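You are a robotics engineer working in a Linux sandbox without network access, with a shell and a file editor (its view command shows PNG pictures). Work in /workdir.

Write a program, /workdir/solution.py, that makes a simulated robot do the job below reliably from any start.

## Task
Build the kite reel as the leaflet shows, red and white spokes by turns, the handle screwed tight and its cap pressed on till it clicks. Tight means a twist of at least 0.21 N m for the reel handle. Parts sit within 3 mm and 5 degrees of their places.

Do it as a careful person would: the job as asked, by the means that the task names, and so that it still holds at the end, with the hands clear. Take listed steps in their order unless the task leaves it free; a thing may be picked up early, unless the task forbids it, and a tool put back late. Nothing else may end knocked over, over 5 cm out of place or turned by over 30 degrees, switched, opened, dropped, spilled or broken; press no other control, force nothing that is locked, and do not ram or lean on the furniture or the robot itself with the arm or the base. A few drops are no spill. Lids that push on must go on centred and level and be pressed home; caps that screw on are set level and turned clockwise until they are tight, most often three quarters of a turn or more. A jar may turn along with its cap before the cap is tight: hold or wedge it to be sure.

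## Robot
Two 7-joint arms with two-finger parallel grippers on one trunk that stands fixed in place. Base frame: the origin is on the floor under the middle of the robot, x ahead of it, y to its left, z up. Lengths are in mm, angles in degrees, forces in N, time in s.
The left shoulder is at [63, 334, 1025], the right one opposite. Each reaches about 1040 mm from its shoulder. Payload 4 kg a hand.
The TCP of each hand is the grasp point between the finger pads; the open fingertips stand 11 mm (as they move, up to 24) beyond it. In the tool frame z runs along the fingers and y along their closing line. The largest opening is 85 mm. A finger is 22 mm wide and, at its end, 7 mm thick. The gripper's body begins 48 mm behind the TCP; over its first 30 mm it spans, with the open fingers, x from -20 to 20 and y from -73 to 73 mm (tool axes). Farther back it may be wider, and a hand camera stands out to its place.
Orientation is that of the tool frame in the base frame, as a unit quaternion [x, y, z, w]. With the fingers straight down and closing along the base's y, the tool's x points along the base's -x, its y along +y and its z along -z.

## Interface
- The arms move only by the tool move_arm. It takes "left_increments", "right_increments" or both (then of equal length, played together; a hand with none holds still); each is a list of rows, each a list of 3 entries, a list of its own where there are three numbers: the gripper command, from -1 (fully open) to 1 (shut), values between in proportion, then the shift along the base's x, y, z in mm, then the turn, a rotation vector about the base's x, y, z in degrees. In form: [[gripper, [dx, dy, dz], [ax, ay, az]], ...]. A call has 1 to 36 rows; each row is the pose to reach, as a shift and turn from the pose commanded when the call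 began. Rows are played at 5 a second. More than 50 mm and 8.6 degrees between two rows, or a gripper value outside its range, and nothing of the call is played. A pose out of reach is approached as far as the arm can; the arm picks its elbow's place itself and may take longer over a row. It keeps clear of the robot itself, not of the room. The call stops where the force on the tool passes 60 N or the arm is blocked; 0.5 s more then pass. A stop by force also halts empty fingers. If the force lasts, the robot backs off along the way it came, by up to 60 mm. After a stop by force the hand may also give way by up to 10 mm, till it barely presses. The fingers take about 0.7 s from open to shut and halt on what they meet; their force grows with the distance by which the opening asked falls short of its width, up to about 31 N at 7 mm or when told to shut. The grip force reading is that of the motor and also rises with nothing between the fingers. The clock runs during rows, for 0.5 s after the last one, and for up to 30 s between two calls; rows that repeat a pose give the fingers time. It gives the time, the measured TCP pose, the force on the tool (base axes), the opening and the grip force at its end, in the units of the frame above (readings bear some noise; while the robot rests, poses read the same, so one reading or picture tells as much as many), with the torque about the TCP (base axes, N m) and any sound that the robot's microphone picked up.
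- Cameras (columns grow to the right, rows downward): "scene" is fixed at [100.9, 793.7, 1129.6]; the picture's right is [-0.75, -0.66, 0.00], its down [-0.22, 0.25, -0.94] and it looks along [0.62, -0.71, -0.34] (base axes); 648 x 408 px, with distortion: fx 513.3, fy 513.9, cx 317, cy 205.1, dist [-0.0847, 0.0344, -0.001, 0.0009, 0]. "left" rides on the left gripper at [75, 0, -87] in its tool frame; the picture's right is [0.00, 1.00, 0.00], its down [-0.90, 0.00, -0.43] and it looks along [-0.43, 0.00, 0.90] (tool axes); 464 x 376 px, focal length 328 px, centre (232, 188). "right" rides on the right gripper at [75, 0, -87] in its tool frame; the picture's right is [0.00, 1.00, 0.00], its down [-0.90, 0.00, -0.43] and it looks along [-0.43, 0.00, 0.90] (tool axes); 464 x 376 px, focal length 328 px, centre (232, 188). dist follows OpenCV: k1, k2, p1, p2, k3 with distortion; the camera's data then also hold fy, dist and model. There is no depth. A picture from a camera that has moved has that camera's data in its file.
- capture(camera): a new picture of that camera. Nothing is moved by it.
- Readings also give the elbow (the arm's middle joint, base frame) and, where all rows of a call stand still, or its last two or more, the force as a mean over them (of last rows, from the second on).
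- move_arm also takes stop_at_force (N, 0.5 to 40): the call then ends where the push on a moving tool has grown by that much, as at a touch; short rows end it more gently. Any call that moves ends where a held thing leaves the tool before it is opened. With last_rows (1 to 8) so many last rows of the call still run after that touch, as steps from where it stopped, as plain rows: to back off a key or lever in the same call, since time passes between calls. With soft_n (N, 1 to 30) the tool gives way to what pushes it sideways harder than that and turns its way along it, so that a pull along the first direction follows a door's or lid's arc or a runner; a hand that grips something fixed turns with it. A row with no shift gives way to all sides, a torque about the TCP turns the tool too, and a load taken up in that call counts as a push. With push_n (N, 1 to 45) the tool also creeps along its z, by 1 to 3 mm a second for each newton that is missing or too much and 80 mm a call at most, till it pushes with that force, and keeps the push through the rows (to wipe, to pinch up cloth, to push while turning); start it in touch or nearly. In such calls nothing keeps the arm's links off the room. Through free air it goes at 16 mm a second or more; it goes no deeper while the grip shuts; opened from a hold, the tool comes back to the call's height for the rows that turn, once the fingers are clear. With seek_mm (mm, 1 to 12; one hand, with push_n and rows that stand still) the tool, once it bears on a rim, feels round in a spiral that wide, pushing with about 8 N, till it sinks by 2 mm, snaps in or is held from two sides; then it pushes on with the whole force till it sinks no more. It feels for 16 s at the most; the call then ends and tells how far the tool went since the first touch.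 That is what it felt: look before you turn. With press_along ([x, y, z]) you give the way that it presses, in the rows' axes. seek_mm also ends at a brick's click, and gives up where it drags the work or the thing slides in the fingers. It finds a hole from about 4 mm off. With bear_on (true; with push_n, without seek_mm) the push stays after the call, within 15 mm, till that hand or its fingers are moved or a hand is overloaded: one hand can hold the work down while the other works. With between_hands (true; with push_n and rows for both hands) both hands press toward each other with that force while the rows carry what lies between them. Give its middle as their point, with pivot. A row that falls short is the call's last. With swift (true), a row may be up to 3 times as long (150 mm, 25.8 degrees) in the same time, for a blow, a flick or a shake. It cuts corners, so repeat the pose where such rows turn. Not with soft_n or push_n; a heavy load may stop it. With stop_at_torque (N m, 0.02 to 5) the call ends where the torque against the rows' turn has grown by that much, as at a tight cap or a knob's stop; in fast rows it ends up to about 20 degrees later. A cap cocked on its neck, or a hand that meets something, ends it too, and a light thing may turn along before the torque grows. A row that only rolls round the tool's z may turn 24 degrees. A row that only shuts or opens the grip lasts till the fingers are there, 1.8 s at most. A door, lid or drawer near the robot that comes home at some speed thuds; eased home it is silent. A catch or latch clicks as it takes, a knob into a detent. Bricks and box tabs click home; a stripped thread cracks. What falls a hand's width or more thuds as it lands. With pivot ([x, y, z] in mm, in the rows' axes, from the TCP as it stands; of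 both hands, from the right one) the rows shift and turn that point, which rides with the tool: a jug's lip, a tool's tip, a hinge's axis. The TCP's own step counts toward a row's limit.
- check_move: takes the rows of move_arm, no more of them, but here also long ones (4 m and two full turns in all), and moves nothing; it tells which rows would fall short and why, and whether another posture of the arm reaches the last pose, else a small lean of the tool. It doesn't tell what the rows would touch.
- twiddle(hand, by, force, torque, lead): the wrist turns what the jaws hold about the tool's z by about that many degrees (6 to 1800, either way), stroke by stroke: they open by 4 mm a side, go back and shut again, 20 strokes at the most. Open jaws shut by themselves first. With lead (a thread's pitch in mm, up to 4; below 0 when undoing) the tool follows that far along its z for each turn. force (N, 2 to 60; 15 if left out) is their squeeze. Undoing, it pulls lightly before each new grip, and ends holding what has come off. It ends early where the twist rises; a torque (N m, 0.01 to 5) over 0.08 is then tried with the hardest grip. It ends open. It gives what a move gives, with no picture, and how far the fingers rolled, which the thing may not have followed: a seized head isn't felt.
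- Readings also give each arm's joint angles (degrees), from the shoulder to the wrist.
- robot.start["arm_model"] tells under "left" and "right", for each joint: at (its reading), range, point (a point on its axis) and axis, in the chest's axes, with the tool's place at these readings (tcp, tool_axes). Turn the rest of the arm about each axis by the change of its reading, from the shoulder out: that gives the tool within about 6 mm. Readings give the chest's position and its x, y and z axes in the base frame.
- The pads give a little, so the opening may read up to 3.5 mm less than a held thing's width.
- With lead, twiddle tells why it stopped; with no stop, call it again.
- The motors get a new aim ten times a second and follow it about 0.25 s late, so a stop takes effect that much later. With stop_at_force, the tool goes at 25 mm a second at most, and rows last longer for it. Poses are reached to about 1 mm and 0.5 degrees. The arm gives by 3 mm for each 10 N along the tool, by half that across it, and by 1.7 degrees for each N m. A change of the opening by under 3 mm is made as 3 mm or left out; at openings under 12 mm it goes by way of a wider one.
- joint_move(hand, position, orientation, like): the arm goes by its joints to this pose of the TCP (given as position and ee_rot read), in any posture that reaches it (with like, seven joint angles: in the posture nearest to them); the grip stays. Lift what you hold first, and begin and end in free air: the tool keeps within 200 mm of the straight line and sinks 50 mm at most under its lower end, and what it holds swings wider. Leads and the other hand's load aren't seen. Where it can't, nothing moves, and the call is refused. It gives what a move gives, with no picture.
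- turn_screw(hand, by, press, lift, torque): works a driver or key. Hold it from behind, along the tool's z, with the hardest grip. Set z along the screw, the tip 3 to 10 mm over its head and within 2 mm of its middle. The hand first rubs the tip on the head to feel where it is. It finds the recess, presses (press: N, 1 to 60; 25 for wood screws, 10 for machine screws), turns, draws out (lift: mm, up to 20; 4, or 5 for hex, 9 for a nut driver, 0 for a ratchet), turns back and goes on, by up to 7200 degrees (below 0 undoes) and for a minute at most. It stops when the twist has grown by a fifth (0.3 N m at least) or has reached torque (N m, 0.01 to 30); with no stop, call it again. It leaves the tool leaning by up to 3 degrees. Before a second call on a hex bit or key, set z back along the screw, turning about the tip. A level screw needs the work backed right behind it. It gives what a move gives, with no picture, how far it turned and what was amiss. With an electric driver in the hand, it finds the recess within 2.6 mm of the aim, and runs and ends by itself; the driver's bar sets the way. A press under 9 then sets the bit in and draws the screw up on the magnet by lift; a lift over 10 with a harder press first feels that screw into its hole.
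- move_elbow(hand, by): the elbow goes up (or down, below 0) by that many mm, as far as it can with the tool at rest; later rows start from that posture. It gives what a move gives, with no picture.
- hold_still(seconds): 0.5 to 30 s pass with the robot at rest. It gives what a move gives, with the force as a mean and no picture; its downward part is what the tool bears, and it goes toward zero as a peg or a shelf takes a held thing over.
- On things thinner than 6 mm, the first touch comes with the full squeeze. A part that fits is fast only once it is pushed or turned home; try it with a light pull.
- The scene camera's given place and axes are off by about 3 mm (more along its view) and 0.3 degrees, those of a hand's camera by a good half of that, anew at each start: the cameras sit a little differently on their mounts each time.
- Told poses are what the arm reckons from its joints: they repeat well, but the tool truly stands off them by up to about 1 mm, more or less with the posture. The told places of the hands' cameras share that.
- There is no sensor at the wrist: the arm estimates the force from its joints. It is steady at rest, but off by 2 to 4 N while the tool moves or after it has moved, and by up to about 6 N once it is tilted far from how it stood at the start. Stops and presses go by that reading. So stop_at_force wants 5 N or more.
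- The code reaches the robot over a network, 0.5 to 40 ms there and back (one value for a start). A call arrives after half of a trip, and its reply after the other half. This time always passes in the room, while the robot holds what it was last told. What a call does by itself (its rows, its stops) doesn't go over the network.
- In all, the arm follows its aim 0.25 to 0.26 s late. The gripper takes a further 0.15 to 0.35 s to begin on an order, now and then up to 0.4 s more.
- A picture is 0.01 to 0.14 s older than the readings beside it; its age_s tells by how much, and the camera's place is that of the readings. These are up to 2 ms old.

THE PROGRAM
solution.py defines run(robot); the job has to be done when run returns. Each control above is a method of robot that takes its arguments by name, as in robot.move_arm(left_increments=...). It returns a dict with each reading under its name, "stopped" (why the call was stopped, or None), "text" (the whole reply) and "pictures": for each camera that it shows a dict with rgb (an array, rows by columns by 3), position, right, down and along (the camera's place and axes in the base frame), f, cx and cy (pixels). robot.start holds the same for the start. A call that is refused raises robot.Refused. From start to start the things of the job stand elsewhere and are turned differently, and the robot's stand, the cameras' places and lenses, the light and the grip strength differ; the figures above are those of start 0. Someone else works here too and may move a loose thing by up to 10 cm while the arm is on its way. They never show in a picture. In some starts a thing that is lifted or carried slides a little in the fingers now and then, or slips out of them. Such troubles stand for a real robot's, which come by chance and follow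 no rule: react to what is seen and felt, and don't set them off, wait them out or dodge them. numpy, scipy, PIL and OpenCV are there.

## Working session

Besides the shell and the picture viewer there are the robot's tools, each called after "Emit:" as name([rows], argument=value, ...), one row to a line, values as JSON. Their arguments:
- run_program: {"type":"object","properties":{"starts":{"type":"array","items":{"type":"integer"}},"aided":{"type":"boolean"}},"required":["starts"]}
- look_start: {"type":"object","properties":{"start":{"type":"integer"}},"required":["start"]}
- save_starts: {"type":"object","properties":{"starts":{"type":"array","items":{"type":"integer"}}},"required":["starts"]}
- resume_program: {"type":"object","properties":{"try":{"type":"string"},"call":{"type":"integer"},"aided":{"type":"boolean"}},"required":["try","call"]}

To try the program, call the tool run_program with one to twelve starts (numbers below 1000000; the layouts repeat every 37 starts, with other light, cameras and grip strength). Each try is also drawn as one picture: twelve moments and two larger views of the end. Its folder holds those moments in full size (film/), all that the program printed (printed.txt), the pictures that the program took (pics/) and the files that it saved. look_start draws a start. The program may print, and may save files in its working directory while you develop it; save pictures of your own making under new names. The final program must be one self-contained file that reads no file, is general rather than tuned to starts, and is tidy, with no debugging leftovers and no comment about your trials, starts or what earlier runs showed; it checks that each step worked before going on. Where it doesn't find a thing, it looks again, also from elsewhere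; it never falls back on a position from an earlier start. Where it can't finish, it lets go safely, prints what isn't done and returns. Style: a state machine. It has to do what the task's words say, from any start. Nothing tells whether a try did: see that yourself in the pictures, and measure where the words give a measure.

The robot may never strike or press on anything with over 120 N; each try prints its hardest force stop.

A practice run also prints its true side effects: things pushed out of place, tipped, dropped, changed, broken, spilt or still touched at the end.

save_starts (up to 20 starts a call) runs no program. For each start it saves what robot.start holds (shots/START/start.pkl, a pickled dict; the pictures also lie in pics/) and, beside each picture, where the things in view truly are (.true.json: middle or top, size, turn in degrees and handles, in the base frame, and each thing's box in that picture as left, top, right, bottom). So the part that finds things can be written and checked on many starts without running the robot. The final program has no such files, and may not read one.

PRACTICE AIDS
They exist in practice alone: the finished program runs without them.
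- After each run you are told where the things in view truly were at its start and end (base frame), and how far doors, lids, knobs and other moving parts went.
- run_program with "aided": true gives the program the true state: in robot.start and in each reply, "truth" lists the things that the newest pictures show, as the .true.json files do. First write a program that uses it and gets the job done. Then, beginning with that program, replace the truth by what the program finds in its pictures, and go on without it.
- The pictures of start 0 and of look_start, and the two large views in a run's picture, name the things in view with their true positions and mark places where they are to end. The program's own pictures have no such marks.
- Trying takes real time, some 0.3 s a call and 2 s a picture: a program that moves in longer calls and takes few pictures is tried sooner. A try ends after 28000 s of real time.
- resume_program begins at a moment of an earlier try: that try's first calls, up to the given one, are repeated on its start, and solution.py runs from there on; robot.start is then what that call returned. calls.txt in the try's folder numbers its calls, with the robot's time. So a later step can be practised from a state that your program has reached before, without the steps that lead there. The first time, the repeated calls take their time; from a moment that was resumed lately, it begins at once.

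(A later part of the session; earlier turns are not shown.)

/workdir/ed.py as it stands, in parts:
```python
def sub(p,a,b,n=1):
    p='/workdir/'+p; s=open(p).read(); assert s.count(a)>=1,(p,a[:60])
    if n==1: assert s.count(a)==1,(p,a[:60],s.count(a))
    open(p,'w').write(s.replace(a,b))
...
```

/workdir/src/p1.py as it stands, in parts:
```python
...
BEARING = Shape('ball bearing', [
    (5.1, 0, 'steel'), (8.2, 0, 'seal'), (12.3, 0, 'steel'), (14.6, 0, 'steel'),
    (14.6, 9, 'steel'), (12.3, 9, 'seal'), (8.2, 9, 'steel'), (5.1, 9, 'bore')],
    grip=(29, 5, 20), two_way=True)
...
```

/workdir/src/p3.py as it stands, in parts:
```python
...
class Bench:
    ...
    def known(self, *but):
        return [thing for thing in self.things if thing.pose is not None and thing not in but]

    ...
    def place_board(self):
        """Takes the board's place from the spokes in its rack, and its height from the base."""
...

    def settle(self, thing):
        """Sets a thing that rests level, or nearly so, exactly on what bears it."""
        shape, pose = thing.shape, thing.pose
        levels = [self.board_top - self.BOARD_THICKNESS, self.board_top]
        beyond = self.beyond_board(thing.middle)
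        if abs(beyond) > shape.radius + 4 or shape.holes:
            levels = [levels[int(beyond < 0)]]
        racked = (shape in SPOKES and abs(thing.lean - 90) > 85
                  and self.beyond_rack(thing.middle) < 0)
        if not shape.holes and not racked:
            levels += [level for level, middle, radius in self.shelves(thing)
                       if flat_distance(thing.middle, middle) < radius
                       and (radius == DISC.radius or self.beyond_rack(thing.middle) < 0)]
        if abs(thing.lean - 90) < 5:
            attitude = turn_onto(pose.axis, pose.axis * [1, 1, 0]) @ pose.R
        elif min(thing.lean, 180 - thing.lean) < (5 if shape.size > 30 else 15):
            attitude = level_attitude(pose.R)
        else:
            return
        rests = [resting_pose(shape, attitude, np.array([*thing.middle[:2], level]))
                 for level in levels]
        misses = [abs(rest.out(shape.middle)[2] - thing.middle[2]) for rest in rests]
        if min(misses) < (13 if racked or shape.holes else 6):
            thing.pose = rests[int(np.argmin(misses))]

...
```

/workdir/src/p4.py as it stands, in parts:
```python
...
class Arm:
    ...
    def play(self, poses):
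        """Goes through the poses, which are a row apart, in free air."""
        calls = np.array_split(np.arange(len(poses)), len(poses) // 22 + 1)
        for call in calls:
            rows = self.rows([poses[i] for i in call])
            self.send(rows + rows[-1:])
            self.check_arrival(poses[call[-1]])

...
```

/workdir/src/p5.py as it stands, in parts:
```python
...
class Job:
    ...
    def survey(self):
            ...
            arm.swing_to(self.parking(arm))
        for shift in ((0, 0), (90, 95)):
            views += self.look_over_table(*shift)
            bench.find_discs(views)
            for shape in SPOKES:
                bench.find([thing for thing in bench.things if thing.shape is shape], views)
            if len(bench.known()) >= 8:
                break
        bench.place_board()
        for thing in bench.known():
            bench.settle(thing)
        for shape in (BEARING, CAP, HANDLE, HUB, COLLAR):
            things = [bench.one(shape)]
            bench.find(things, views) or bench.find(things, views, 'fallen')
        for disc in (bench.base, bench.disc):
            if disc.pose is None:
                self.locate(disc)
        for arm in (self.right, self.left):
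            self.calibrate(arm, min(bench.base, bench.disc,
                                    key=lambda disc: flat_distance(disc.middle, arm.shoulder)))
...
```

```bash
cd /workdir && echo "--- 309"; grep -B2 -A10 "INJECTED drop" runs/041_start309/log.txt | cut -c1-170;  echo "--- 310"; grep -A62 "INJECTED drop of drilled" runs/041_start310/log.txt | cut -c1-150
```

```text
--- 309
== red spoke 1 #69 t=132 real=253
   #76 pick left red spoke at [651.2 294.  821.4] tilt 0 J7 12 gap 17.1 hold [ 0.5 -0.  77.6] err[ 1.2 -0.8 -0.9] lean 0.2/1
   INJECTED drop of red spoke at [689.9, 141.1, 849.1] row 11
      #78 the held thing left the tool
red spoke 1: the red spoke slipped out of the left hand
== red spoke 1 #79 t=150 real=287
   #81 follow_reel True 0.84 [635.6 110.5 744.7] 29.4 err[ 1.6 -1.5  0.2] lean 0.0/0 spin -0.6
   #81 seat_miss red spoke 0.00 inf
   #83 follow_reel True 0.85 [635.8 110.7 745. ] 29.5 err[ 1.8 -1.3  0.5] lean 0.0/0 spin -0.5
   #83 seat_miss red spoke 0.01 inf
   #88 spot red spoke lost
   #109 spot red spoke lost
   #127 spot red spoke lost
--- 310
   INJECTED drop of drilled disc at [668.2, 32.8, 932.9] row 8
      #242 the held thing left the tool
drilled disc: the drilled disc slipped out of the left hand
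== drilled disc #243 t=398 real=760
   #248 spot drilled disc err[-0.4 -2.1 -9.2] lean 0.0/6 spin 0.0
   #255 follow drilled disc 0.30 err[ 1.4  0.5 -6.7] lean 0.1/6 spin -1.0
   #258 follow drilled disc 0.29 err[ 1.4  0.5 -6.7] lean 0.1/6 spin -1.0
drilled disc: the drilled disc is not between the fingers
== drilled disc #260 t=433 real=809
   #266 spot drilled disc err[ 0.   0.6 -9.2] lean 0.0/6 spin -0.0
   #270 follow drilled disc 0.14 err[ 0.   0.6 -9.2] lean 0.0/6 spin -0.0
   #270 spot drilled disc err[-0.8  0.2 -0.3] lean 6.3/6 spin -0.2
drilled disc: the drilled disc was not where it had been seen
== drilled disc #271 t=455 real=842
   #277 study drilled disc err[ 0.1  0.3 -0.4] lean 6.6/6 spin 0.0
   #286 pick right drilled disc at [695.3 -22.  808.2] tilt 18 J7 90 gap 43.9 hold [ 4.6 -0.  36.2] err[0.2 0.6 0. ] lean 6.4/6 spin -0.7
   #289 measure_hold judge 0.53 -> 0.68 turn 0.4 hold [ 4.9  0.4 36.5] err[ 0.4  0.5 -0.6] lean 0.3/0 spin 0.8
   #293 put_down [544.6 -52.1 780.5] [541.1 -52.6 744. ]
== all spokes checked #293 t=492 real=902
   #298 follow_reel True 0.69 [628.4 115.7 744.1] 30.0 err[ 0.4 -0.3 -0.4] lean 0.0/0 spin -0.0
   #298 seat_miss red spoke 0.86 -0.4
   #298 seat_miss white spoke 0.77 -0.7
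   #298 seat_miss red spoke 0.76 -0.7
   #298 seat_miss white spoke 0.71 -0.0
   #298 seat_miss red spoke 0.00 inf
   #300 follow_reel True 0.70 [628.3 115.7 744.2] 30.0 err[ 0.3 -0.3 -0.3] lean 0.0/0 spin 0.0
   #300 seat_miss red spoke 0.00 inf
   #302 follow_reel True 0.64 [628.7 115.9 744.4] 30.1 err[ 0.7 -0.1 -0.1] lean 0.0/0 spin 0.1
   #302 seat_miss red spoke 0.01 inf
== red spoke 1 #302 t=511 real=927
== red spoke 2 #302 t=511 real=927
== red spoke 3 #302 t=511 real=927
   #304 follow_reel True 0.69 [628.2 115.6 744.4] 30.0 err[ 0.2 -0.4 -0.1] lean 0.0/0 spin 0.0
   #304 seat_miss red spoke 0.01 inf
   #306 follow_reel True 0.66 [628.1 115.9 744.4] 30.0 err[ 0.1 -0.1 -0.1] lean 0.0/0 spin -0.0
   #306 seat_miss red spoke 0.01 inf
   #311 spot red spoke err[ 1.  -0.6  0.3] lean 90.0/90
   #316 study red spoke err[ 0.8 -0.2  0.3] lean 90.0/90
   #323 pick left red spoke at [605.7  65.7 786.1] tilt 20 J7 21 gap 17.9 hold [-68.4  -0.   44.3] err[-0.9  2.1  0.3] lean 90.0/90
      #324 left hand would fall short: row 16 (row 16: joint 7 at its end (1 is at the shoulder); short by 3.0 mm and 21.0 degrees; another posture of
      #326 joint_move
   #328 measure_hold judge 0.66 -> 0.66 turn 0.0 hold [-68.4  -0.   44.3] err[ 1.2 -1.  -0.2] lean 90.3/90
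   #332 put_down [703.6 302.7 770.8] [743.4 234.2 752.9]
   #339 spot red spoke err[ 0.7 -0.3 -0.1] lean 90.0/90
   #339 study red spoke err[ 0.7 -0.3 -0.1] lean 90.0/90
   #343 follow red spoke 0.04 err[-33.3  69.7  -0.1] lean 90.0/90
   #343 spot red spoke err[-0.1 -1.1 -0.1] lean 90.0/90
red spoke 3: the red spoke was not where it had been seen
== red spoke 3 #345 t=604 real=1095
   #350 study red spoke err[ 0.2 -0.3 -0.1] lean 90.0/90
   #358 pick left red spoke at [736.7 226.7 770.8] tilt 28 J7 57 gap 17.9 hold [56.7  0.  50.5] err[ 0.3 -0.2 -0.1] lean 90.0/90
   #362 measure_hold judge 0.46 -> 0.55 turn 0.4 hold [55.1 -0.2 51.6] err[ 0.1 -1.4  0.3] lean 0.7/179
   #366 put_down [709.8 242.8 816.9] [710.1 222.8 744. ]
   #374 pick left red spoke at [709.8 225.  821. ] tilt 0 J7 -5 gap 17.6 hold [-0.2  0.  77.4] err[-0.5  0.1 -1.1] lean 0.1/180
   #376 measure_hold judge 0.42 -> 0.42 turn 0.0 hold [-0.2  0.  77.4] err[-0.6  0.3 -0.2] lean 0.1/180
   #376 follow_reel True 0.48 [628.1 116.2 744.3] 29.8 err[ 0.1  0.2 -0.2] lean 0.0/0 spin -0.2
   #384 insert depth -0.5 F [-0.6  1.1  4.2]
   #387 follow_reel True 0.78 [628.1 115.9 744.2] 29.9 err[ 0.1 -0.1 -0.3] lean 0.0/0 spin -0.1
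   #387 seat_miss red spoke 0.82 -0.6
== white spoke 1 #387 t=665 real=1202
== white spoke 2 #387 t=665 real=1202
== white spoke 3 #387 t=665 real=1202
== all spokes checked #387 t=665 real=1202
```

```bash
cd /workdir && python3 - <<'E'
from ed import *
sub('src/p3.py',"    def settle(self, thing):\n        \"\"\"Sets a thing that rests level, or nearly so, exactly on what bears it.\"\"\"","    def settle(self, thing, within=6.0):\n        \"\"\"Sets a thing that rests level, or nearly so, exactly on what bears it, if its height\n        has been measured within this distance of that.\"\"\"")
sub('src/p3.py',"(13 if racked or shape.holes else 6)","(13 if racked else within)")
sub('src/p5.py',"""        bench.place_board()
        for thing in bench.known():
            bench.settle(thing)
        for shape in (BEARING""","""        bench.place_board()
        for thing in bench.known():
            bench.settle(thing, within=13.0)
        for shape in (BEARING""")
sub('src/p4.py','''        """Goes through the poses, which are a row apart, in free air."""
        calls = np.array_split(np.arange(len(poses)), len(poses) // 22 + 1)
        for call in calls:''','''        """Goes through the poses, which are a row apart, in free air. With a load it goes in
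        short calls, as the grip is checked after each."""
        length = 22 if self.load is None else 10
        for call in np.array_split(np.arange(len(poses)), len(poses) // length + 1):''')
E
sed -n '/def survey/,/def calibrate/p' src/p5.py; sh build.sh; rm -rf src_042; cp -r src src_042
```

```text
    def survey(self):
        bench, views = self.bench, []
        bench.board = None
        for arm in (self.left, self.right):
            arm.swing_to(self.parking(arm))
        for shift in ((0, 0), (90, 95)):
            views += self.look_over_table(*shift)
            bench.find_discs(views)
            for shape in SPOKES:
                bench.find([thing for thing in bench.things if thing.shape is shape], views)
            if len(bench.known()) >= 8:
                break
        bench.place_board()
        for thing in bench.known():
            bench.settle(thing, within=13.0)
        for shape in (BEARING, CAP, HANDLE, HUB, COLLAR):
            things = [bench.one(shape)]
            bench.find(things, views) or bench.find(things, views, 'fallen')
        for disc in (bench.base, bench.disc):
            if disc.pose is None:
                self.locate(disc)
        for arm in (self.right, self.left):
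            self.calibrate(arm, min(bench.base, bench.disc,
                                    key=lambda disc: flat_distance(disc.middle, arm.shoulder)))
        for view in views:
            view.camera = view.told * getattr(self, view.side).mount_error
        for thing in bench.known(bench.base, bench.disc):
            thing.pose = fit_pose(thing.views, thing, bench.known(thing), [4, 4, 1, 0.3, 0.3, 1], 5)
        bench.place_board()
        for thing in bench.known():
            bench.settle(thing)

    def calibrate(self, arm, disc):
```

Emit:
run_program(starts=[212,213,214,215,216,217,218,219,220,221,234,235])

```text
start 212: the program ran to its end; ended at 361 s after 228 calls; force stops 0; side effects: none; picture: runs/042_start212/film.png
truly, at the start (base frame, mm): reel disc with axle middle [636.0, 114.0, 813.0], turned -89.0 degrees; reel hub middle [574.0, 238.0, 776.0], turned -144.0 degrees; drilled reel disc middle [634.0, -91.0, 757.0], turned -72.0 degrees; ball bearing middle [571.0, 349.0, 748.0], turned -159.0 degrees; brass collar middle [565.0, 405.0, 750.0], turned 173.0 degrees; red spoke middle [645.0, 489.0, 787.0], turned -89.0 degrees; white spoke middle [646.0, 441.0, 787.0], turned -89.0 degrees; red spoke middle [648.0, 297.0, 787.0], turned -89.0 degrees; white spoke middle [646.0, 393.0, 787.0], turned -89.0 degrees; red spoke middle [647.0, 345.0, 787.0], turned -89.0 degrees; white spoke middle [649.0, 249.0, 787.0], turned -89.0 degrees; reel handle middle [605.0, -309.0, 760.0], turned -145.0 degrees; handle cap middle [587.0, -249.0, 752.0], turned -92.0 degrees; reel parts board middle [686.0, 115.0, 745.0], turned -89.0 degrees
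truly, at the end (base frame, mm): reel disc with axle middle [681.0, 112.0, 813.0], turned -89.0 degrees; reel hub middle [572.0, 147.0, 776.0], turned -150.0 degrees; drilled reel disc middle [634.0, -91.0, 757.0], turned -72.0 degrees; ball bearing middle [571.0, 349.0, 748.0], turned -159.0 degrees; brass collar middle [565.0, 405.0, 750.0], turned 173.0 degrees; red spoke middle [645.0, 489.0, 787.0], turned -89.0 degrees; white spoke middle [646.0, 441.0, 787.0], turned -89.0 degrees; red spoke middle [648.0, 297.0, 787.0], turned -89.0 degrees; white spoke middle [646.0, 393.0, 787.0], turned -89.0 degrees; red spoke middle [647.0, 345.0, 787.0], turned -89.0 degrees; white spoke middle [649.0, 249.0, 787.0], turned -89.0 degrees; reel handle middle [602.0, -312.0, 760.0], turned -134.0 degrees; handle cap middle [587.0, -249.0, 752.0], turned -92.0 degrees
reel has been moved; disc with axle, hub, red spoke 1, red spoke 2,; end #228 t=360 real=749

start 213: the program ran to its end; ended at 772 s after 447 calls; force stops 0; side effects: none; picture: runs/042_start213/film.png
truly, at the start (base frame, mm): reel disc with axle middle [673.0, 83.0, 813.0], turned 180.0 degrees; reel hub middle [541.0, 148.0, 776.0], turned -61.0 degrees; drilled reel disc middle [680.0, -136.0, 757.0], turned -63.0 degrees; ball bearing middle [599.0, 295.0, 748.0], turned -19.0 degrees; brass collar middle [580.0, 374.0, 750.0], turned -90.0 degrees; red spoke middle [665.0, 433.0, 787.0], turned -90.0 degrees; white spoke middle [665.0, 385.0, 787.0], turned -90.0 degrees; red spoke middle [664.0, 241.0, 787.0], turned -90.0 degrees; white spoke middle [665.0, 337.0, 787.0], turned -90.0 degrees; red spoke middle [665.0, 289.0, 787.0], turned -90.0 degrees; white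 spoke middle [664.0, 193.0, 787.0], turned -90.0 degrees; reel handle middle [715.0, -364.0, 760.0], turned 118.0 degrees; handle cap middle [559.0, -316.0, 752.0], turned 41.0 degrees; reel parts board middle [699.0, 58.0, 745.0], turned -90.0 degrees
truly, at the end (base frame, mm): reel disc with axle middle [638.0, 67.0, 813.0], turned 24.0 degrees; reel hub middle [638.0, 67.0, 791.0], turned 128.0 degrees; drilled reel disc middle [638.0, 67.0, 837.0], turned 144.0 degrees; ball bearing middle [638.0, 67.0, 851.0], turned 154.0 degrees; brass collar middle [638.0, 67.0, 862.0], turned 82.0 degrees; red spoke middle [645.0, 129.0, 791.0], turned 84.0 degrees; white spoke middle [588.0, 103.0, 791.0], turned 84.0 degrees; red spoke middle [582.0, 42.0, 791.0], turned 144.0 degrees; white spoke middle [695.0, 93.0, 791.0], turned 39.0 degrees; red spoke middle [688.0, 31.0, 791.0], turned 143.0 degrees; white spoke middle [632.0, 6.0, 791.0], turned 144.0 degrees; reel handle middle [638.0, 67.0, 917.0], turned -105.0 degrees; handle cap middle [638.0, 67.0, 966.0], turned 24.0 degrees
kite reel is built; end #447 t=772 real=1835

start 214: the program ran to its end; ended at 806 s after 489 calls; force stops 0; side effects: none; picture: runs/042_start214/film.png
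truly, at the start (base frame, mm): reel disc with axle middle [638.0, 120.0, 813.0], turned -90.0 degrees; reel hub middle [722.0, 341.0, 776.0], turned 114.0 degrees; drilled reel disc middle [633.0, -85.0, 757.0], turned -73.0 degrees; ball bearing middle [609.0, 385.0, 748.0], turned -30.0 degrees; brass collar middle [551.0, 379.0, 750.0], turned 1.0 degrees; red spoke middle [653.0, 495.0, 787.0], turned -90.0 degrees; white spoke middle [653.0, 447.0, 787.0], turned -90.0 degrees; red spoke middle [653.0, 303.0, 787.0], turned -90.0 degrees; white spoke middle [653.0, 399.0, 787.0], turned -90.0 degrees; red spoke middle [653.0, 351.0, 787.0], turned -90.0 degrees; white spoke middle [653.0, 255.0, 787.0], turned -90.0 degrees; reel handle middle [650.0, -351.0, 751.0], turned -62.0 degrees; handle cap middle [527.0, -275.0, 752.0], turned 77.0 degrees
truly, at the end (base frame, mm): reel disc with axle middle [635.0, 122.0, 813.0], turned -97.0 degrees; reel hub middle [635.0, 122.0, 791.0], turned 108.0 degrees; drilled reel disc middle [635.0, 122.0, 837.0], turned -37.0 degrees; ball bearing middle [635.0, 122.0, 851.0], turned -53.0 degrees; brass collar middle [635.0, 122.0, 862.0], turned -22.0 degrees; red spoke middle [577.0, 98.0, 791.0], turned -157.0 degrees; white spoke middle [627.0, 60.0, 791.0], turned -64.0 degrees; red spoke middle [684.0, 84.0, 791.0], turned -67.0 degrees; white spoke middle [586.0, 160.0, 791.0], turned -158.0 degrees; red spoke middle [643.0, 183.0, 791.0], turned 172.0 degrees; white spoke middle [692.0, 145.0, 791.0], turned -98.0 degrees; reel handle middle [635.0, 122.0, 917.0], turned 3.0 degrees; handle cap middle [635.0, 122.0, 966.0], turned 63.0 degrees
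white spoke slipped out of left hand; cap slipped out of right hand; kite reel is built; end #489 t=806 real=2062

start 215: the program ran to its end; ended at 742 s after 434 calls; force stops 0; side effects: none; picture: runs/042_start215/film.png
truly, at the start (base frame, mm): reel disc with axle middle [736.0, 129.0, 813.0], turned -3.0 degrees; reel hub middle [724.0, 433.0, 776.0], turned 21.0 degrees; drilled reel disc middle [712.0, -98.0, 757.0], turned -126.0 degrees; ball bearing middle [600.0, 340.0, 748.0], turned 178.0 degrees; brass collar middle [531.0, 410.0, 750.0], turned 179.0 degrees; red spoke middle [653.0, 495.0, 787.0], turned -90.0 degrees; white spoke middle [653.0, 447.0, 787.0], turned -90.0 degrees; red spoke middle [653.0, 303.0, 787.0], turned -90.0 degrees; white spoke middle [653.0, 399.0, 787.0], turned -90.0 degrees; red spoke middle [653.0, 351.0, 787.0], turned -90.0 degrees; white spoke middle [653.0, 255.0, 787.0], turned -90.0 degrees; reel handle middle [606.0, -293.0, 760.0], turned 50.0 degrees; handle cap middle [519.0, -247.0, 752.0], turned 18.0 degrees; reel parts board middle [688.0, 120.0, 745.0], turned -90.0 degrees
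truly, at the end (base frame, mm): reel disc with axle middle [638.0, 130.0, 813.0], turned -162.0 degrees; reel hub middle [639.0, 130.0, 791.0], turned -175.0 degrees; drilled reel disc middle [639.0, 130.0, 837.0], turned 138.0 degrees; ball bearing middle [639.0, 130.0, 851.0], turned 2.0 degrees; brass collar middle [639.0, 130.0, 862.0], turned -13.0 degrees; red spoke middle [651.0, 190.0, 791.0], turned 78.0 degrees; white spoke middle [592.0, 172.0, 791.0], turned 78.0 degrees; red spoke middle [580.0, 111.0, 791.0], turned 139.0 degrees; white spoke middle [697.0, 149.0, 791.0], turned 48.0 degrees; red spoke middle [684.0, 88.0, 791.0], turned 48.0 degrees; white spoke middle [625.0, 70.0, 791.0], turned 123.0 degrees; reel handle middle [638.0, 130.0, 917.0], turned 80.0 degrees; handle cap middle [638.0, 130.0, 966.0], turned 51.0 degrees
kite reel is built; end #434 t=742 real=1811

start 216: the program ran to its end; ended at 788 s after 477 calls; force stops 0; side effects: none; picture: runs/042_start216/film.png
truly, at the start (base frame, mm): reel disc with axle middle [637.0, 122.0, 813.0], turned -92.0 degrees; reel hub middle [526.0, 320.0, 776.0], turned 15.0 degrees; drilled reel disc middle [571.0, -105.0, 757.0], turned -50.0 degrees; ball bearing middle [605.0, 363.0, 748.0], turned -34.0 degrees; brass collar middle [558.0, 430.0, 750.0], turned 132.0 degrees; red spoke middle [664.0, 496.0, 787.0], turned -92.0 degrees; white spoke middle [662.0, 448.0, 787.0], turned -92.0 degrees; red spoke middle [658.0, 304.0, 787.0], turned -92.0 degrees; white spoke middle [661.0, 400.0, 787.0], turned -92.0 degrees; red spoke middle [659.0, 352.0, 787.0], turned -92.0 degrees; white spoke middle [656.0, 256.0, 787.0], turned -92.0 degrees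; reel handle middle [635.0, -273.0, 760.0], turned -168.0 degrees; handle cap middle [527.0, -288.0, 752.0], turned -134.0 degrees; reel parts board middle [687.0, 120.0, 745.0], turned -92.0 degrees
truly, at the end (base frame, mm): reel disc with axle middle [635.0, 122.0, 813.0], turned -97.0 degrees; reel hub middle [635.0, 122.0, 791.0], turned -8.0 degrees; drilled reel disc middle [636.0, 123.0, 837.0], turned -37.0 degrees; ball bearing middle [635.0, 122.0, 851.0], turned -54.0 degrees; brass collar middle [635.0, 122.0, 862.0], turned 97.0 degrees; red spoke middle [628.0, 61.0, 791.0], turned 173.0 degrees; white spoke middle [685.0, 85.0, 791.0], turned -127.0 degrees; red spoke middle [692.0, 147.0, 791.0], turned -67.0 degrees; white spoke middle [578.0, 98.0, 791.0], turned -68.0 degrees; red spoke middle [586.0, 159.0, 791.0], turned -158.0 degrees; white spoke middle [643.0, 184.0, 791.0], turned -143.0 degrees; reel handle middle [635.0, 122.0, 917.0], turned -174.0 degrees; handle cap middle [635.0, 122.0, 966.0], turned -154.0 degrees
white spoke is not between fingers; kite reel is built; end #477 t=788 real=1951

start 217: the program ran to its end; ended at 760 s after 454 calls; force stops 0; side effects: none; picture: runs/042_start217/film.png
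truly, at the start (base frame, mm): reel disc with axle middle [638.0, 120.0, 813.0], turned -90.0 degrees; reel hub middle [738.0, 293.0, 776.0], turned 44.0 degrees; drilled reel disc middle [633.0, -85.0, 757.0], turned -73.0 degrees; ball bearing middle [542.0, 357.0, 748.0], turned -4.0 degrees; brass collar middle [594.0, 405.0, 750.0], turned -54.0 degrees; red spoke middle [653.0, 495.0, 787.0], turned -90.0 degrees; white spoke middle [653.0, 447.0, 787.0], turned -90.0 degrees; red spoke middle [653.0, 303.0, 787.0], turned -90.0 degrees; white spoke middle [653.0, 399.0, 787.0], turned -90.0 degrees; red spoke middle [653.0, 351.0, 787.0], turned -90.0 degrees; white spoke middle [653.0, 255.0, 787.0], turned -90.0 degrees; reel handle middle [624.0, -231.0, 760.0], turned -157.0 degrees; handle cap middle [553.0, -306.0, 752.0], turned 175.0 degrees; reel parts board middle [688.0, 120.0, 745.0], turned -90.0 degrees
truly, at the end (base frame, mm): reel disc with axle middle [633.0, 116.0, 813.0], turned 123.0 degrees; reel hub middle [633.0, 117.0, 791.0], turned -116.0 degrees; drilled reel disc middle [633.0, 117.0, 837.0], turned -177.0 degrees; ball bearing middle [633.0, 117.0, 851.0], turned -163.0 degrees; brass collar middle [633.0, 117.0, 862.0], turned 145.0 degrees; red spoke middle [661.0, 172.0, 791.0], turned 63.0 degrees; white spoke middle [598.0, 168.0, 791.0], turned 63.0 degrees; red spoke middle [571.0, 113.0, 791.0], turned 154.0 degrees; white spoke middle [694.0, 120.0, 791.0], turned 63.0 degrees; red spoke middle [667.0, 65.0, 791.0], turned 34.0 degrees; white spoke middle [605.0, 61.0, 791.0], turned 124.0 degrees; reel handle middle [633.0, 116.0, 917.0], turned 56.0 degrees; handle cap middle [633.0, 116.0, 966.0], turned 178.0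 degrees
ball bearing was not where it had been seen; kite reel is built; end #454 t=760 real=1796

start 218: the program ran to its end; ended at 738 s after 445 calls; force stops 0; side effects: none; picture: runs/042_start218/film.png
truly, at the start (base frame, mm): reel disc with axle middle [702.0, 109.0, 813.0], turned -157.0 degrees; reel hub middle [706.0, 306.0, 776.0], turned 35.0 degrees; drilled reel disc middle [683.0, -131.0, 757.0], turned -91.0 degrees; ball bearing middle [595.0, 423.0, 748.0], turned -116.0 degrees; brass collar middle [547.0, 413.0, 750.0], turned -107.0 degrees; red spoke middle [647.0, 487.0, 787.0], turned -89.0 degrees; white spoke middle [647.0, 439.0, 787.0], turned -89.0 degrees; red spoke middle [648.0, 295.0, 787.0], turned -89.0 degrees; white spoke middle [648.0, 391.0, 787.0], turned -89.0 degrees; red spoke middle [648.0, 343.0, 787.0], turned -89.0 degrees; white spoke middle [649.0, 247.0, 787.0], turned -89.0 degrees; reel handle middle [661.0, -269.0, 760.0], turned 97.0 degrees; handle cap middle [546.0, -286.0, 752.0], turned -121.0 degrees; reel parts board middle [685.0, 113.0, 745.0], turned -89.0 degrees
truly, at the end (base frame, mm): reel disc with axle middle [629.0, 117.0, 813.0], turned 48.0 degrees; reel hub middle [630.0, 117.0, 791.0], turned -134.0 degrees; drilled reel disc middle [630.0, 117.0, 837.0], turned 107.0 degrees; ball bearing middle [630.0, 117.0, 851.0], turned 51.0 degrees; brass collar middle [629.0, 118.0, 862.0], turned 58.0 degrees; red spoke middle [610.0, 177.0, 791.0], turned 17.0 degrees; white spoke middle [569.0, 130.0, 791.0], turned 78.0 degrees; red spoke middle [588.0, 71.0, 791.0], turned 138.0 degrees; white spoke middle [671.0, 163.0, 791.0], turned 48.0 degrees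; red spoke middle [690.0, 104.0, 791.0], turned 48.0 degrees; white spoke middle [648.0, 58.0, 791.0], turned 78.0 degrees; reel handle middle [629.0, 117.0, 917.0], turned 165.0 degrees; handle cap middle [629.0, 117.0, 966.0], turned -136.0 degrees
disc with axle was not where it had been seen; kite reel is built; end #445 t=738 real=1786

start 219: the program ran to its end; ended at 878 s after 373 calls; force stops 0; side effects: none; picture: runs/042_start219/film.png
truly, at the start (base frame, mm): reel disc with axle middle [638.0, 120.0, 813.0], turned -90.0 degrees; reel hub middle [531.0, 333.0, 776.0], turned -95.0 degrees; drilled reel disc middle [709.0, -82.0, 757.0], turned 166.0 degrees; ball bearing middle [581.0, 364.0, 748.0], turned -176.0 degrees; brass collar middle [547.0, 432.0, 750.0], turned -168.0 degrees; red spoke middle [653.0, 495.0, 787.0], turned -90.0 degrees; white spoke middle [653.0, 447.0, 787.0], turned -90.0 degrees; red spoke middle [653.0, 303.0, 787.0], turned -90.0 degrees; white spoke middle [653.0, 399.0, 787.0], turned -90.0 degrees; red spoke middle [653.0, 351.0, 787.0], turned -90.0 degrees; white spoke middle [653.0, 255.0, 787.0], turned -90.0 degrees; reel handle middle [617.0, -244.0, 760.0], turned -144.0 degrees; handle cap middle [534.0, -251.0, 752.0], turned -71.0 degrees
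truly, at the end (base frame, mm): reel disc with axle middle [638.0, 120.0, 813.0], turned -90.0 degrees; reel hub middle [531.0, 333.0, 776.0], turned -95.0 degrees; drilled reel disc middle [709.0, -82.0, 757.0], turned 166.0 degrees; ball bearing middle [581.0, 364.0, 748.0], turned -176.0 degrees; brass collar middle [547.0, 432.0, 750.0], turned -168.0 degrees; red spoke middle [653.0, 495.0, 787.0], turned -90.0 degrees; white spoke middle [653.0, 447.0, 787.0], turned -90.0 degrees; red spoke middle [653.0, 303.0, 787.0], turned -90.0 degrees; white spoke middle [653.0, 399.0, 787.0], turned -90.0 degrees; red spoke middle [653.0, 351.0, 787.0], turned -90.0 degrees; white spoke middle [653.0, 255.0, 787.0], turned -90.0 degrees; reel handle middle [617.0, -244.0, 760.0], turned -144.0 degrees; handle cap middle [534.0, -251.0, 752.0], turned -71.0 degrees
truly, parts that move: meter cupboard door turns from 0 (shut) to 105 (open) degrees: 0 at the start, 0 to 0 on the way, 0 at the end; wheelie bin lid turns from 0 (shut) to 110 (open) degrees: -0 at the start, -0 to -0 on the way, -0 at the end
hub was not where it had been seen x3; no way to take hub; fingers did not close on hub; hub was not found; hub was not where it had been seen; hub, red spoke 1, red spoke 2, red spoke 3, wh; end #373 t=878 real=1494

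start 220: the program ran to its end; ended at 777 s after 459 calls; force stops 0; side effects: none; picture: runs/042_start220/film.png
truly, at the start (base frame, mm): reel disc with axle middle [699.0, 144.0, 813.0], turned -178.0 degrees; reel hub middle [692.0, 318.0, 776.0], turned 0.0 degrees; drilled reel disc middle [623.0, -104.0, 757.0], turned -10.0 degrees; ball bearing middle [567.0, 337.0, 748.0], turned -150.0 degrees; brass collar middle [608.0, 432.0, 750.0], turned 79.0 degrees; red spoke middle [653.0, 495.0, 787.0], turned -90.0 degrees; white spoke middle [653.0, 447.0, 787.0], turned -90.0 degrees; red spoke middle [653.0, 303.0, 787.0], turned -90.0 degrees; white spoke middle [653.0, 399.0, 787.0], turned -90.0 degrees; red spoke middle [653.0, 351.0, 787.0], turned -90.0 degrees; white spoke middle [653.0, 255.0, 787.0], turned -90.0 degrees; reel handle middle [689.0, -443.0, 751.0], turned -85.0 degrees; handle cap middle [575.0, -271.0, 752.0], turned -171.0 degrees
truly, at the end (base frame, mm): reel disc with axle middle [626.0, 128.0, 813.0], turned 42.0 degrees; reel hub middle [627.0, 128.0, 791.0], turned -154.0 degrees; drilled reel disc middle [626.0, 128.0, 837.0], turned -138.0 degrees; ball bearing middle [626.0, 128.0, 851.0], turned 57.0 degrees; brass collar middle [626.0, 128.0, 862.0], turned -62.0 degrees; red spoke middle [613.0, 188.0, 791.0], turned 103.0 degrees; white spoke middle [567.0, 147.0, 791.0], turned 87.0 degrees; red spoke middle [580.0, 86.0, 791.0], turned 162.0 degrees; white spoke middle [672.0, 169.0, 791.0], turned 57.0 degrees; red spoke middle [685.0, 109.0, 791.0], turned 72.0 degrees; white spoke middle [639.0, 67.0, 791.0], turned 162.0 degrees; reel handle middle [626.0, 128.0, 917.0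], turned -4.0 degrees; handle cap middle [626.0, 128.0, 966.0], turned -100.0 degrees
kite reel is built; end #459 t=777 real=1810

start 221: the program ran to its end; ended at 946 s after 587 calls; force stops 0; side effects: none; picture: runs/042_start221/film.png
truly, at the start (base frame, mm): reel disc with axle middle [638.0, 120.0, 813.0], turned -90.0 degrees; reel hub middle [531.0, 281.0, 776.0], turned 0.0 degrees; drilled reel disc middle [685.0, -129.0, 757.0], turned 92.0 degrees; ball bearing middle [553.0, 336.0, 748.0], turned 17.0 degrees; brass collar middle [598.0, 380.0, 750.0], turned 82.0 degrees; red spoke middle [653.0, 495.0, 787.0], turned -90.0 degrees; white spoke middle [653.0, 447.0, 787.0], turned -90.0 degrees; red spoke middle [653.0, 303.0, 787.0], turned -90.0 degrees; white spoke middle [653.0, 399.0, 787.0], turned -90.0 degrees; red spoke middle [653.0, 351.0, 787.0], turned -90.0 degrees; white spoke middle [653.0, 255.0, 787.0], turned -90.0 degrees; reel handle middle [682.0, -278.0, 760.0], turned 157.0 degrees; handle cap middle [613.0, -279.0, 752.0], turned -123.0 degrees; reel parts board middle [688.0, 120.0, 745.0], turned -90.0 degrees
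truly, at the end (base frame, mm): reel disc with axle middle [640.0, 113.0, 813.0], turned 104.0 degrees; reel hub middle [640.0, 112.0, 791.0], turned -180.0 degrees; drilled reel disc middle [640.0, 113.0, 837.0], turned -76.0 degrees; ball bearing middle [640.0, 113.0, 851.0], turned -164.0 degrees; brass collar middle [639.0, 113.0, 862.0], turned -92.0 degrees; red spoke middle [684.0, 156.0, 791.0], turned 44.0 degrees; white spoke middle [625.0, 173.0, 791.0], turned 44.0 degrees; red spoke middle [580.0, 130.0, 791.0], turned 135.0 degrees; white spoke middle [700.0, 96.0, 791.0], turned 44.0 degrees; red spoke middle [655.0, 53.0, 791.0], turned 13.0 degrees; white spoke middle [596.0, 70.0, 791.0], turned 57.0 degrees; reel handle middle [640.0, 113.0, 917.0], turned 75.0 degrees; handle cap middle [640.0, 113.0, 966.0], turned -112.0 degrees
white spoke has slid to fingertips; reel is not to be seen x2; reel has been moved; white spoke was not where it had been seen x3; white spoke slipped out of left hand; kite reel is built; end #587 t=946 real=2161

start 234: the program ran to its end; ended at 770 s after 463 calls; force stops 0; side effects: none; picture: runs/042_start234/film.png
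truly, at the start (base frame, mm): reel disc with axle middle [638.0, 70.0, 813.0], turned -90.0 degrees; reel hub middle [721.0, 422.0, 776.0], turned 76.0 degrees; drilled reel disc middle [663.0, -115.0, 757.0], turned -3.0 degrees; ball bearing middle [537.0, 367.0, 748.0], turned 145.0 degrees; brass collar middle [604.0, 381.0, 750.0], turned 75.0 degrees; red spoke middle [653.0, 445.0, 787.0], turned -90.0 degrees; white spoke middle [653.0, 397.0, 787.0], turned -90.0 degrees; red spoke middle [653.0, 253.0, 787.0], turned -90.0 degrees; white spoke middle [653.0, 349.0, 787.0], turned -90.0 degrees; red spoke middle [653.0, 301.0, 787.0], turned -90.0 degrees; white spoke middle [653.0, 205.0, 787.0], turned -90.0 degrees; reel handle middle [681.0, -310.0, 760.0], turned -162.0 degrees; handle cap middle [610.0, -275.0, 752.0], turned -75.0 degrees; reel parts board middle [688.0, 70.0, 745.0], turned -90.0 degrees
truly, at the end (base frame, mm): reel disc with axle middle [636.0, 62.0, 813.0], turned 106.0 degrees; reel hub middle [637.0, 62.0, 791.0], turned -136.0 degrees; drilled reel disc middle [636.0, 63.0, 837.0], turned -134.0 degrees; ball bearing middle [637.0, 63.0, 851.0], turned -46.0 degrees; brass collar middle [636.0, 63.0, 862.0], turned -120.0 degrees; red spoke middle [679.0, 107.0, 791.0], turned 46.0 degrees; white spoke middle [619.0, 122.0, 791.0], turned 31.0 degrees; red spoke middle [577.0, 77.0, 791.0], turned 122.0 degrees; white spoke middle [697.0, 48.0, 791.0], turned 32.0 degrees; red spoke middle [654.0, 3.0, 791.0], turned 106.0 degrees; white spoke middle [594.0, 18.0, 791.0], turned 107.0 degrees; reel handle middle [636.0, 62.0, 917.0], turned 13.0 degrees; handle cap middle [636.0, 62.0, 966.0], turned -105.0 degrees
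white spoke is not between fingers; kite reel is built; end #463 t=770 real=1756

start 235: the program ran to its end; ended at 884 s after 539 calls; force stops 0; side effects: none; picture: runs/042_start235/film.png
truly, at the start (base frame, mm): reel disc with axle middle [633.0, 112.0, 813.0], turned -90.0 degrees; reel hub middle [548.0, 325.0, 776.0], turned -35.0 degrees; drilled reel disc middle [604.0, -97.0, 757.0], turned 100.0 degrees; ball bearing middle [605.0, 379.0, 748.0], turned 85.0 degrees; brass collar middle [557.0, 399.0, 750.0], turned 35.0 degrees; red spoke middle [651.0, 487.0, 787.0], turned -90.0 degrees; white spoke middle [651.0, 439.0, 787.0], turned -90.0 degrees; red spoke middle [650.0, 295.0, 787.0], turned -90.0 degrees; white spoke middle [651.0, 391.0, 787.0], turned -90.0 degrees; red spoke middle [650.0, 343.0, 787.0], turned -90.0 degrees; white spoke middle [650.0, 247.0, 787.0], turned -90.0 degrees; reel handle middle [611.0, -255.0, 760.0], turned -171.0 degrees; handle cap middle [515.0, -303.0, 752.0], turned -19.0 degrees; reel parts board middle [683.0, 112.0, 745.0], turned -90.0 degrees
truly, at the end (base frame, mm): reel disc with axle middle [642.0, 126.0, 813.0], turned 139.0 degrees; reel hub middle [643.0, 127.0, 791.0], turned 169.0 degrees; drilled reel disc middle [642.0, 126.0, 837.0], turned -41.0 degrees; ball bearing middle [643.0, 127.0, 851.0], turned -57.0 degrees; brass collar middle [642.0, 126.0, 862.0], turned -137.0 degrees; red spoke middle [654.0, 187.0, 791.0], turned 79.0 degrees; white spoke middle [596.0, 167.0, 791.0], turned 171.0 degrees; red spoke middle [583.0, 106.0, 791.0], turned 169.0 degrees; white spoke middle [701.0, 146.0, 791.0], turned 86.0 degrees; red spoke middle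 [689.0, 85.0, 791.0], turned 49.0 degrees; white spoke middle [630.0, 66.0, 791.0], turned 139.0 degrees; reel handle middle [642.0, 126.0, 917.0], turned 58.0 degrees; handle cap middle [642.0, 126.0, 966.0], turned 2.0 degrees
white spoke slipped out of left hand x2; kite reel is built; end #539 t=884 real=2040
```

```bash
cd /workdir; echo "--- 212"; sed -n 1,32p runs/042_start212/log.txt | cut -c1-150; echo "--- 219"; grep -v "follow_reel\|seat_miss" runs/042_start219/log.txt | cut -c1-150 | head -60
```

```text
--- 212
== survey #0 t=0 real=0
   #30 calibrate right [ 0.9 -2.  -1.6] [-0.09, -0.01, -0.02] [634.4 -92.  756.7]
   #43 calibrate left [-0.7  0.7  2.1] [-0.03, 0.03, 0.02] [636.  113.7 812.5]
== disc with axle #43 t=93 real=191
== hub #43 t=93 real=191
   #43 study hub [575.2 237.4 776.6]
   #51 pick left hub at [575.4 237.6 814.3] tilt 0 J7 -33 gap 29.4 hold [ 0.5  0.  69.6] [575.9 237.5 777.3]
   #54 measure_hold judge 0.45 -> 0.77 turn 0.8 hold [-0.6 -0.2 70.5] [635.1 115.1 924.7]
   #54 follow_reel False 0.01 [636.  113.7 744. ] -29.0 [636.  113.7 812.5]
   #54 follow_reel True 0.95 [722.1 103.  743.8] -29.2 [722.1 103.  812.3]
hub: the reel has been moved
== hub #54 t=110 real=230
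== disc with axle #54 t=110 real=230
   #56 measure_hold judge 0.64 -> 0.64 turn 0.0 hold [-0.6 -0.2 70.5] [571.9 146.3 792.7]
   #60 put_down [574.4 146.2 814.2] [572.8 146.7 744. ]
   #67 pick left disc with axle at [721.3 103.1 843.3] tilt 12 J7 -31 gap 9.6 hold [-19.3   0.   97.3] [722.7 102.9 812.6]
   #69 measure_hold judge 0.81 -> 0.81 turn 0.0 hold [-19.3  -0.   97.3] [681.  112.3 819.9]
   #73 put_down [680.4 112.8 843.1] [681.5 112.9 744.5]
   #75 follow_reel True 0.98 [681.6 112.3 743.9] -29.2 [681.6 112.3 812.4]
== disc with axle #75 t=142 real=319
   #82 pick left disc with axle at [681.6 112.4 842.5] tilt 1 J7 -25 gap 9.6 hold [ 0.3  0.  98.6] [681.  112.6 812.4]
   #84 measure_hold judge 0.82 -> 0.82 turn 0.0 hold [ 0.3 -0.  98.6] [680.6 111.9 820.2]
   #88 put_down [681.8 112.5 847.6] [681.6 112.7 744.3]
   #90 follow_reel True 0.94 [681.9 112.6 744. ] -29.2 [681.9 112.6 812.5]
== disc with axle #90 t=163 real=368
   #97 pick left disc with axle at [681.1 112.8 842.9] tilt 0 J7 -25 gap 9.6 hold [ 0.3  0.  98.7] [681.4 112.8 812.7]
   #99 measure_hold judge 0.86 -> 0.86 turn 0.0 hold [ 0.3  0.  98.7] [681.7 112.4 821. ]
   #103 put_down [680.6 112.6 843.2] [681.6 112.6 744.3]
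   #105 follow_reel True 0.97 [681.3 112.1 744. ] -29.1 [681.3 112.1 812.5]
== disc with axle #105 t=183 real=412
   #113 pick left disc with axle at [682.3 112.8 842.9] tilt 0 J7 -25 gap 9.6 hold [-0.7  0.  98.4] [681.6 113.  813. ]
   #115 measure_hold judge 0.83 -> 0.83 turn 0.0 hold [-0.7  0.  98.4] [681.2 112.6 820.6]
--- 219
== survey #0 t=0 real=0
      #21 joint_move
      #30 joint_move
   #48 calibrate right [ 0.7 -0.4 -1.2] [-0.1, 0.11, 0.01] [708.6 -83.3 756.7]
   #61 calibrate left [-0.8 -0.7  1.1] [-0.34, 0.08, 0.01] [637.1 119.3 812.5]
== disc with axle #61 t=131 real=274
== hub #61 t=131 real=274
   #67 spot hub [629.2 553.6 761. ]
   #67 study hub [629.2 553.6 761. ]
   #69 travel left [-64.5  54.1 -49.1 106.1  73.3  14.6 -23.7] want [-33.4  41.6   0.  108.  -82.4  21.3 116.3]
   #70 follow hub 0.04 [629.2 553.6 761. ]
   #70 spot hub [728.7 582.4 750.6]
hub: the hub was not where it had been seen
== hub #71 t=155 real=314
   #76 spot hub [581.5 724.1 752.4]
   #76 study hub [581.5 724.1 752.4]
   #79 follow hub 0.23 [581.5 724.1 752.4]
   #79 spot hub [589.8 687.2 750.6]
hub: the hub was not where it had been seen
== hub #80 t=175 real=348
   #85 spot hub lost
   #85 study hub lost
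   #90 spot hub lost
   #110 spot hub [478.7 456.6 760.9]
   #115 spot hub lost
   #115 study hub lost
   #134 spot hub [530.  330.7 776.6]
   #139 spot hub lost
   #139 study hub lost
   #159 spot hub [623.3 579.6 750.7]
   #164 spot hub [504.5 725.5 749.9]
   #164 study hub [504.5 725.5 749.9]
   #167 follow hub 0.29 [504.5 725.5 749.9]
   #167 spot hub [550.3 737.4 775.3]
hub: the hub was not where it had been seen
== hub #168 t=388 real=685
   #173 spot hub lost
   #173 study hub lost
   #178 spot hub lost
   #198 spot hub [476.3 325.2 750.6]
   #203 spot hub lost
   #203 study hub lost
   #222 spot hub [752.8 564.4 744.2]
   #227 study hub [755.4 565.6 742.4]
hub: no way to take the hub
== hub #228 t=543 real=941
   #233 spot hub [653.2 413.4 750.1]
   #238 spot hub [574.2 562.9 751.3]
   #238 study hub [574.2 562.9 751.3]
   #240 travel left [-42.7  39.1 -15.1 108.3  -9.4  14.   40.4] want [-31.6  37.6   0.  109.4 -42.   17.2  69.4]
   #241 follow hub 0.36 [571.7 565.1 750.9]
   #244 follow hub 0.31 [571.1 565.4 750.2]
hub: the fingers did not close on the hub
== hub #248 t=579 real=999
   #253 spot hub lost
   #273 spot hub [475.1 389.4 750.6]
   #278 spot hub lost
   #278 study hub lost
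   #297 spot hub [751.6 689.4 750.6]
   #302 spot hub lost
```

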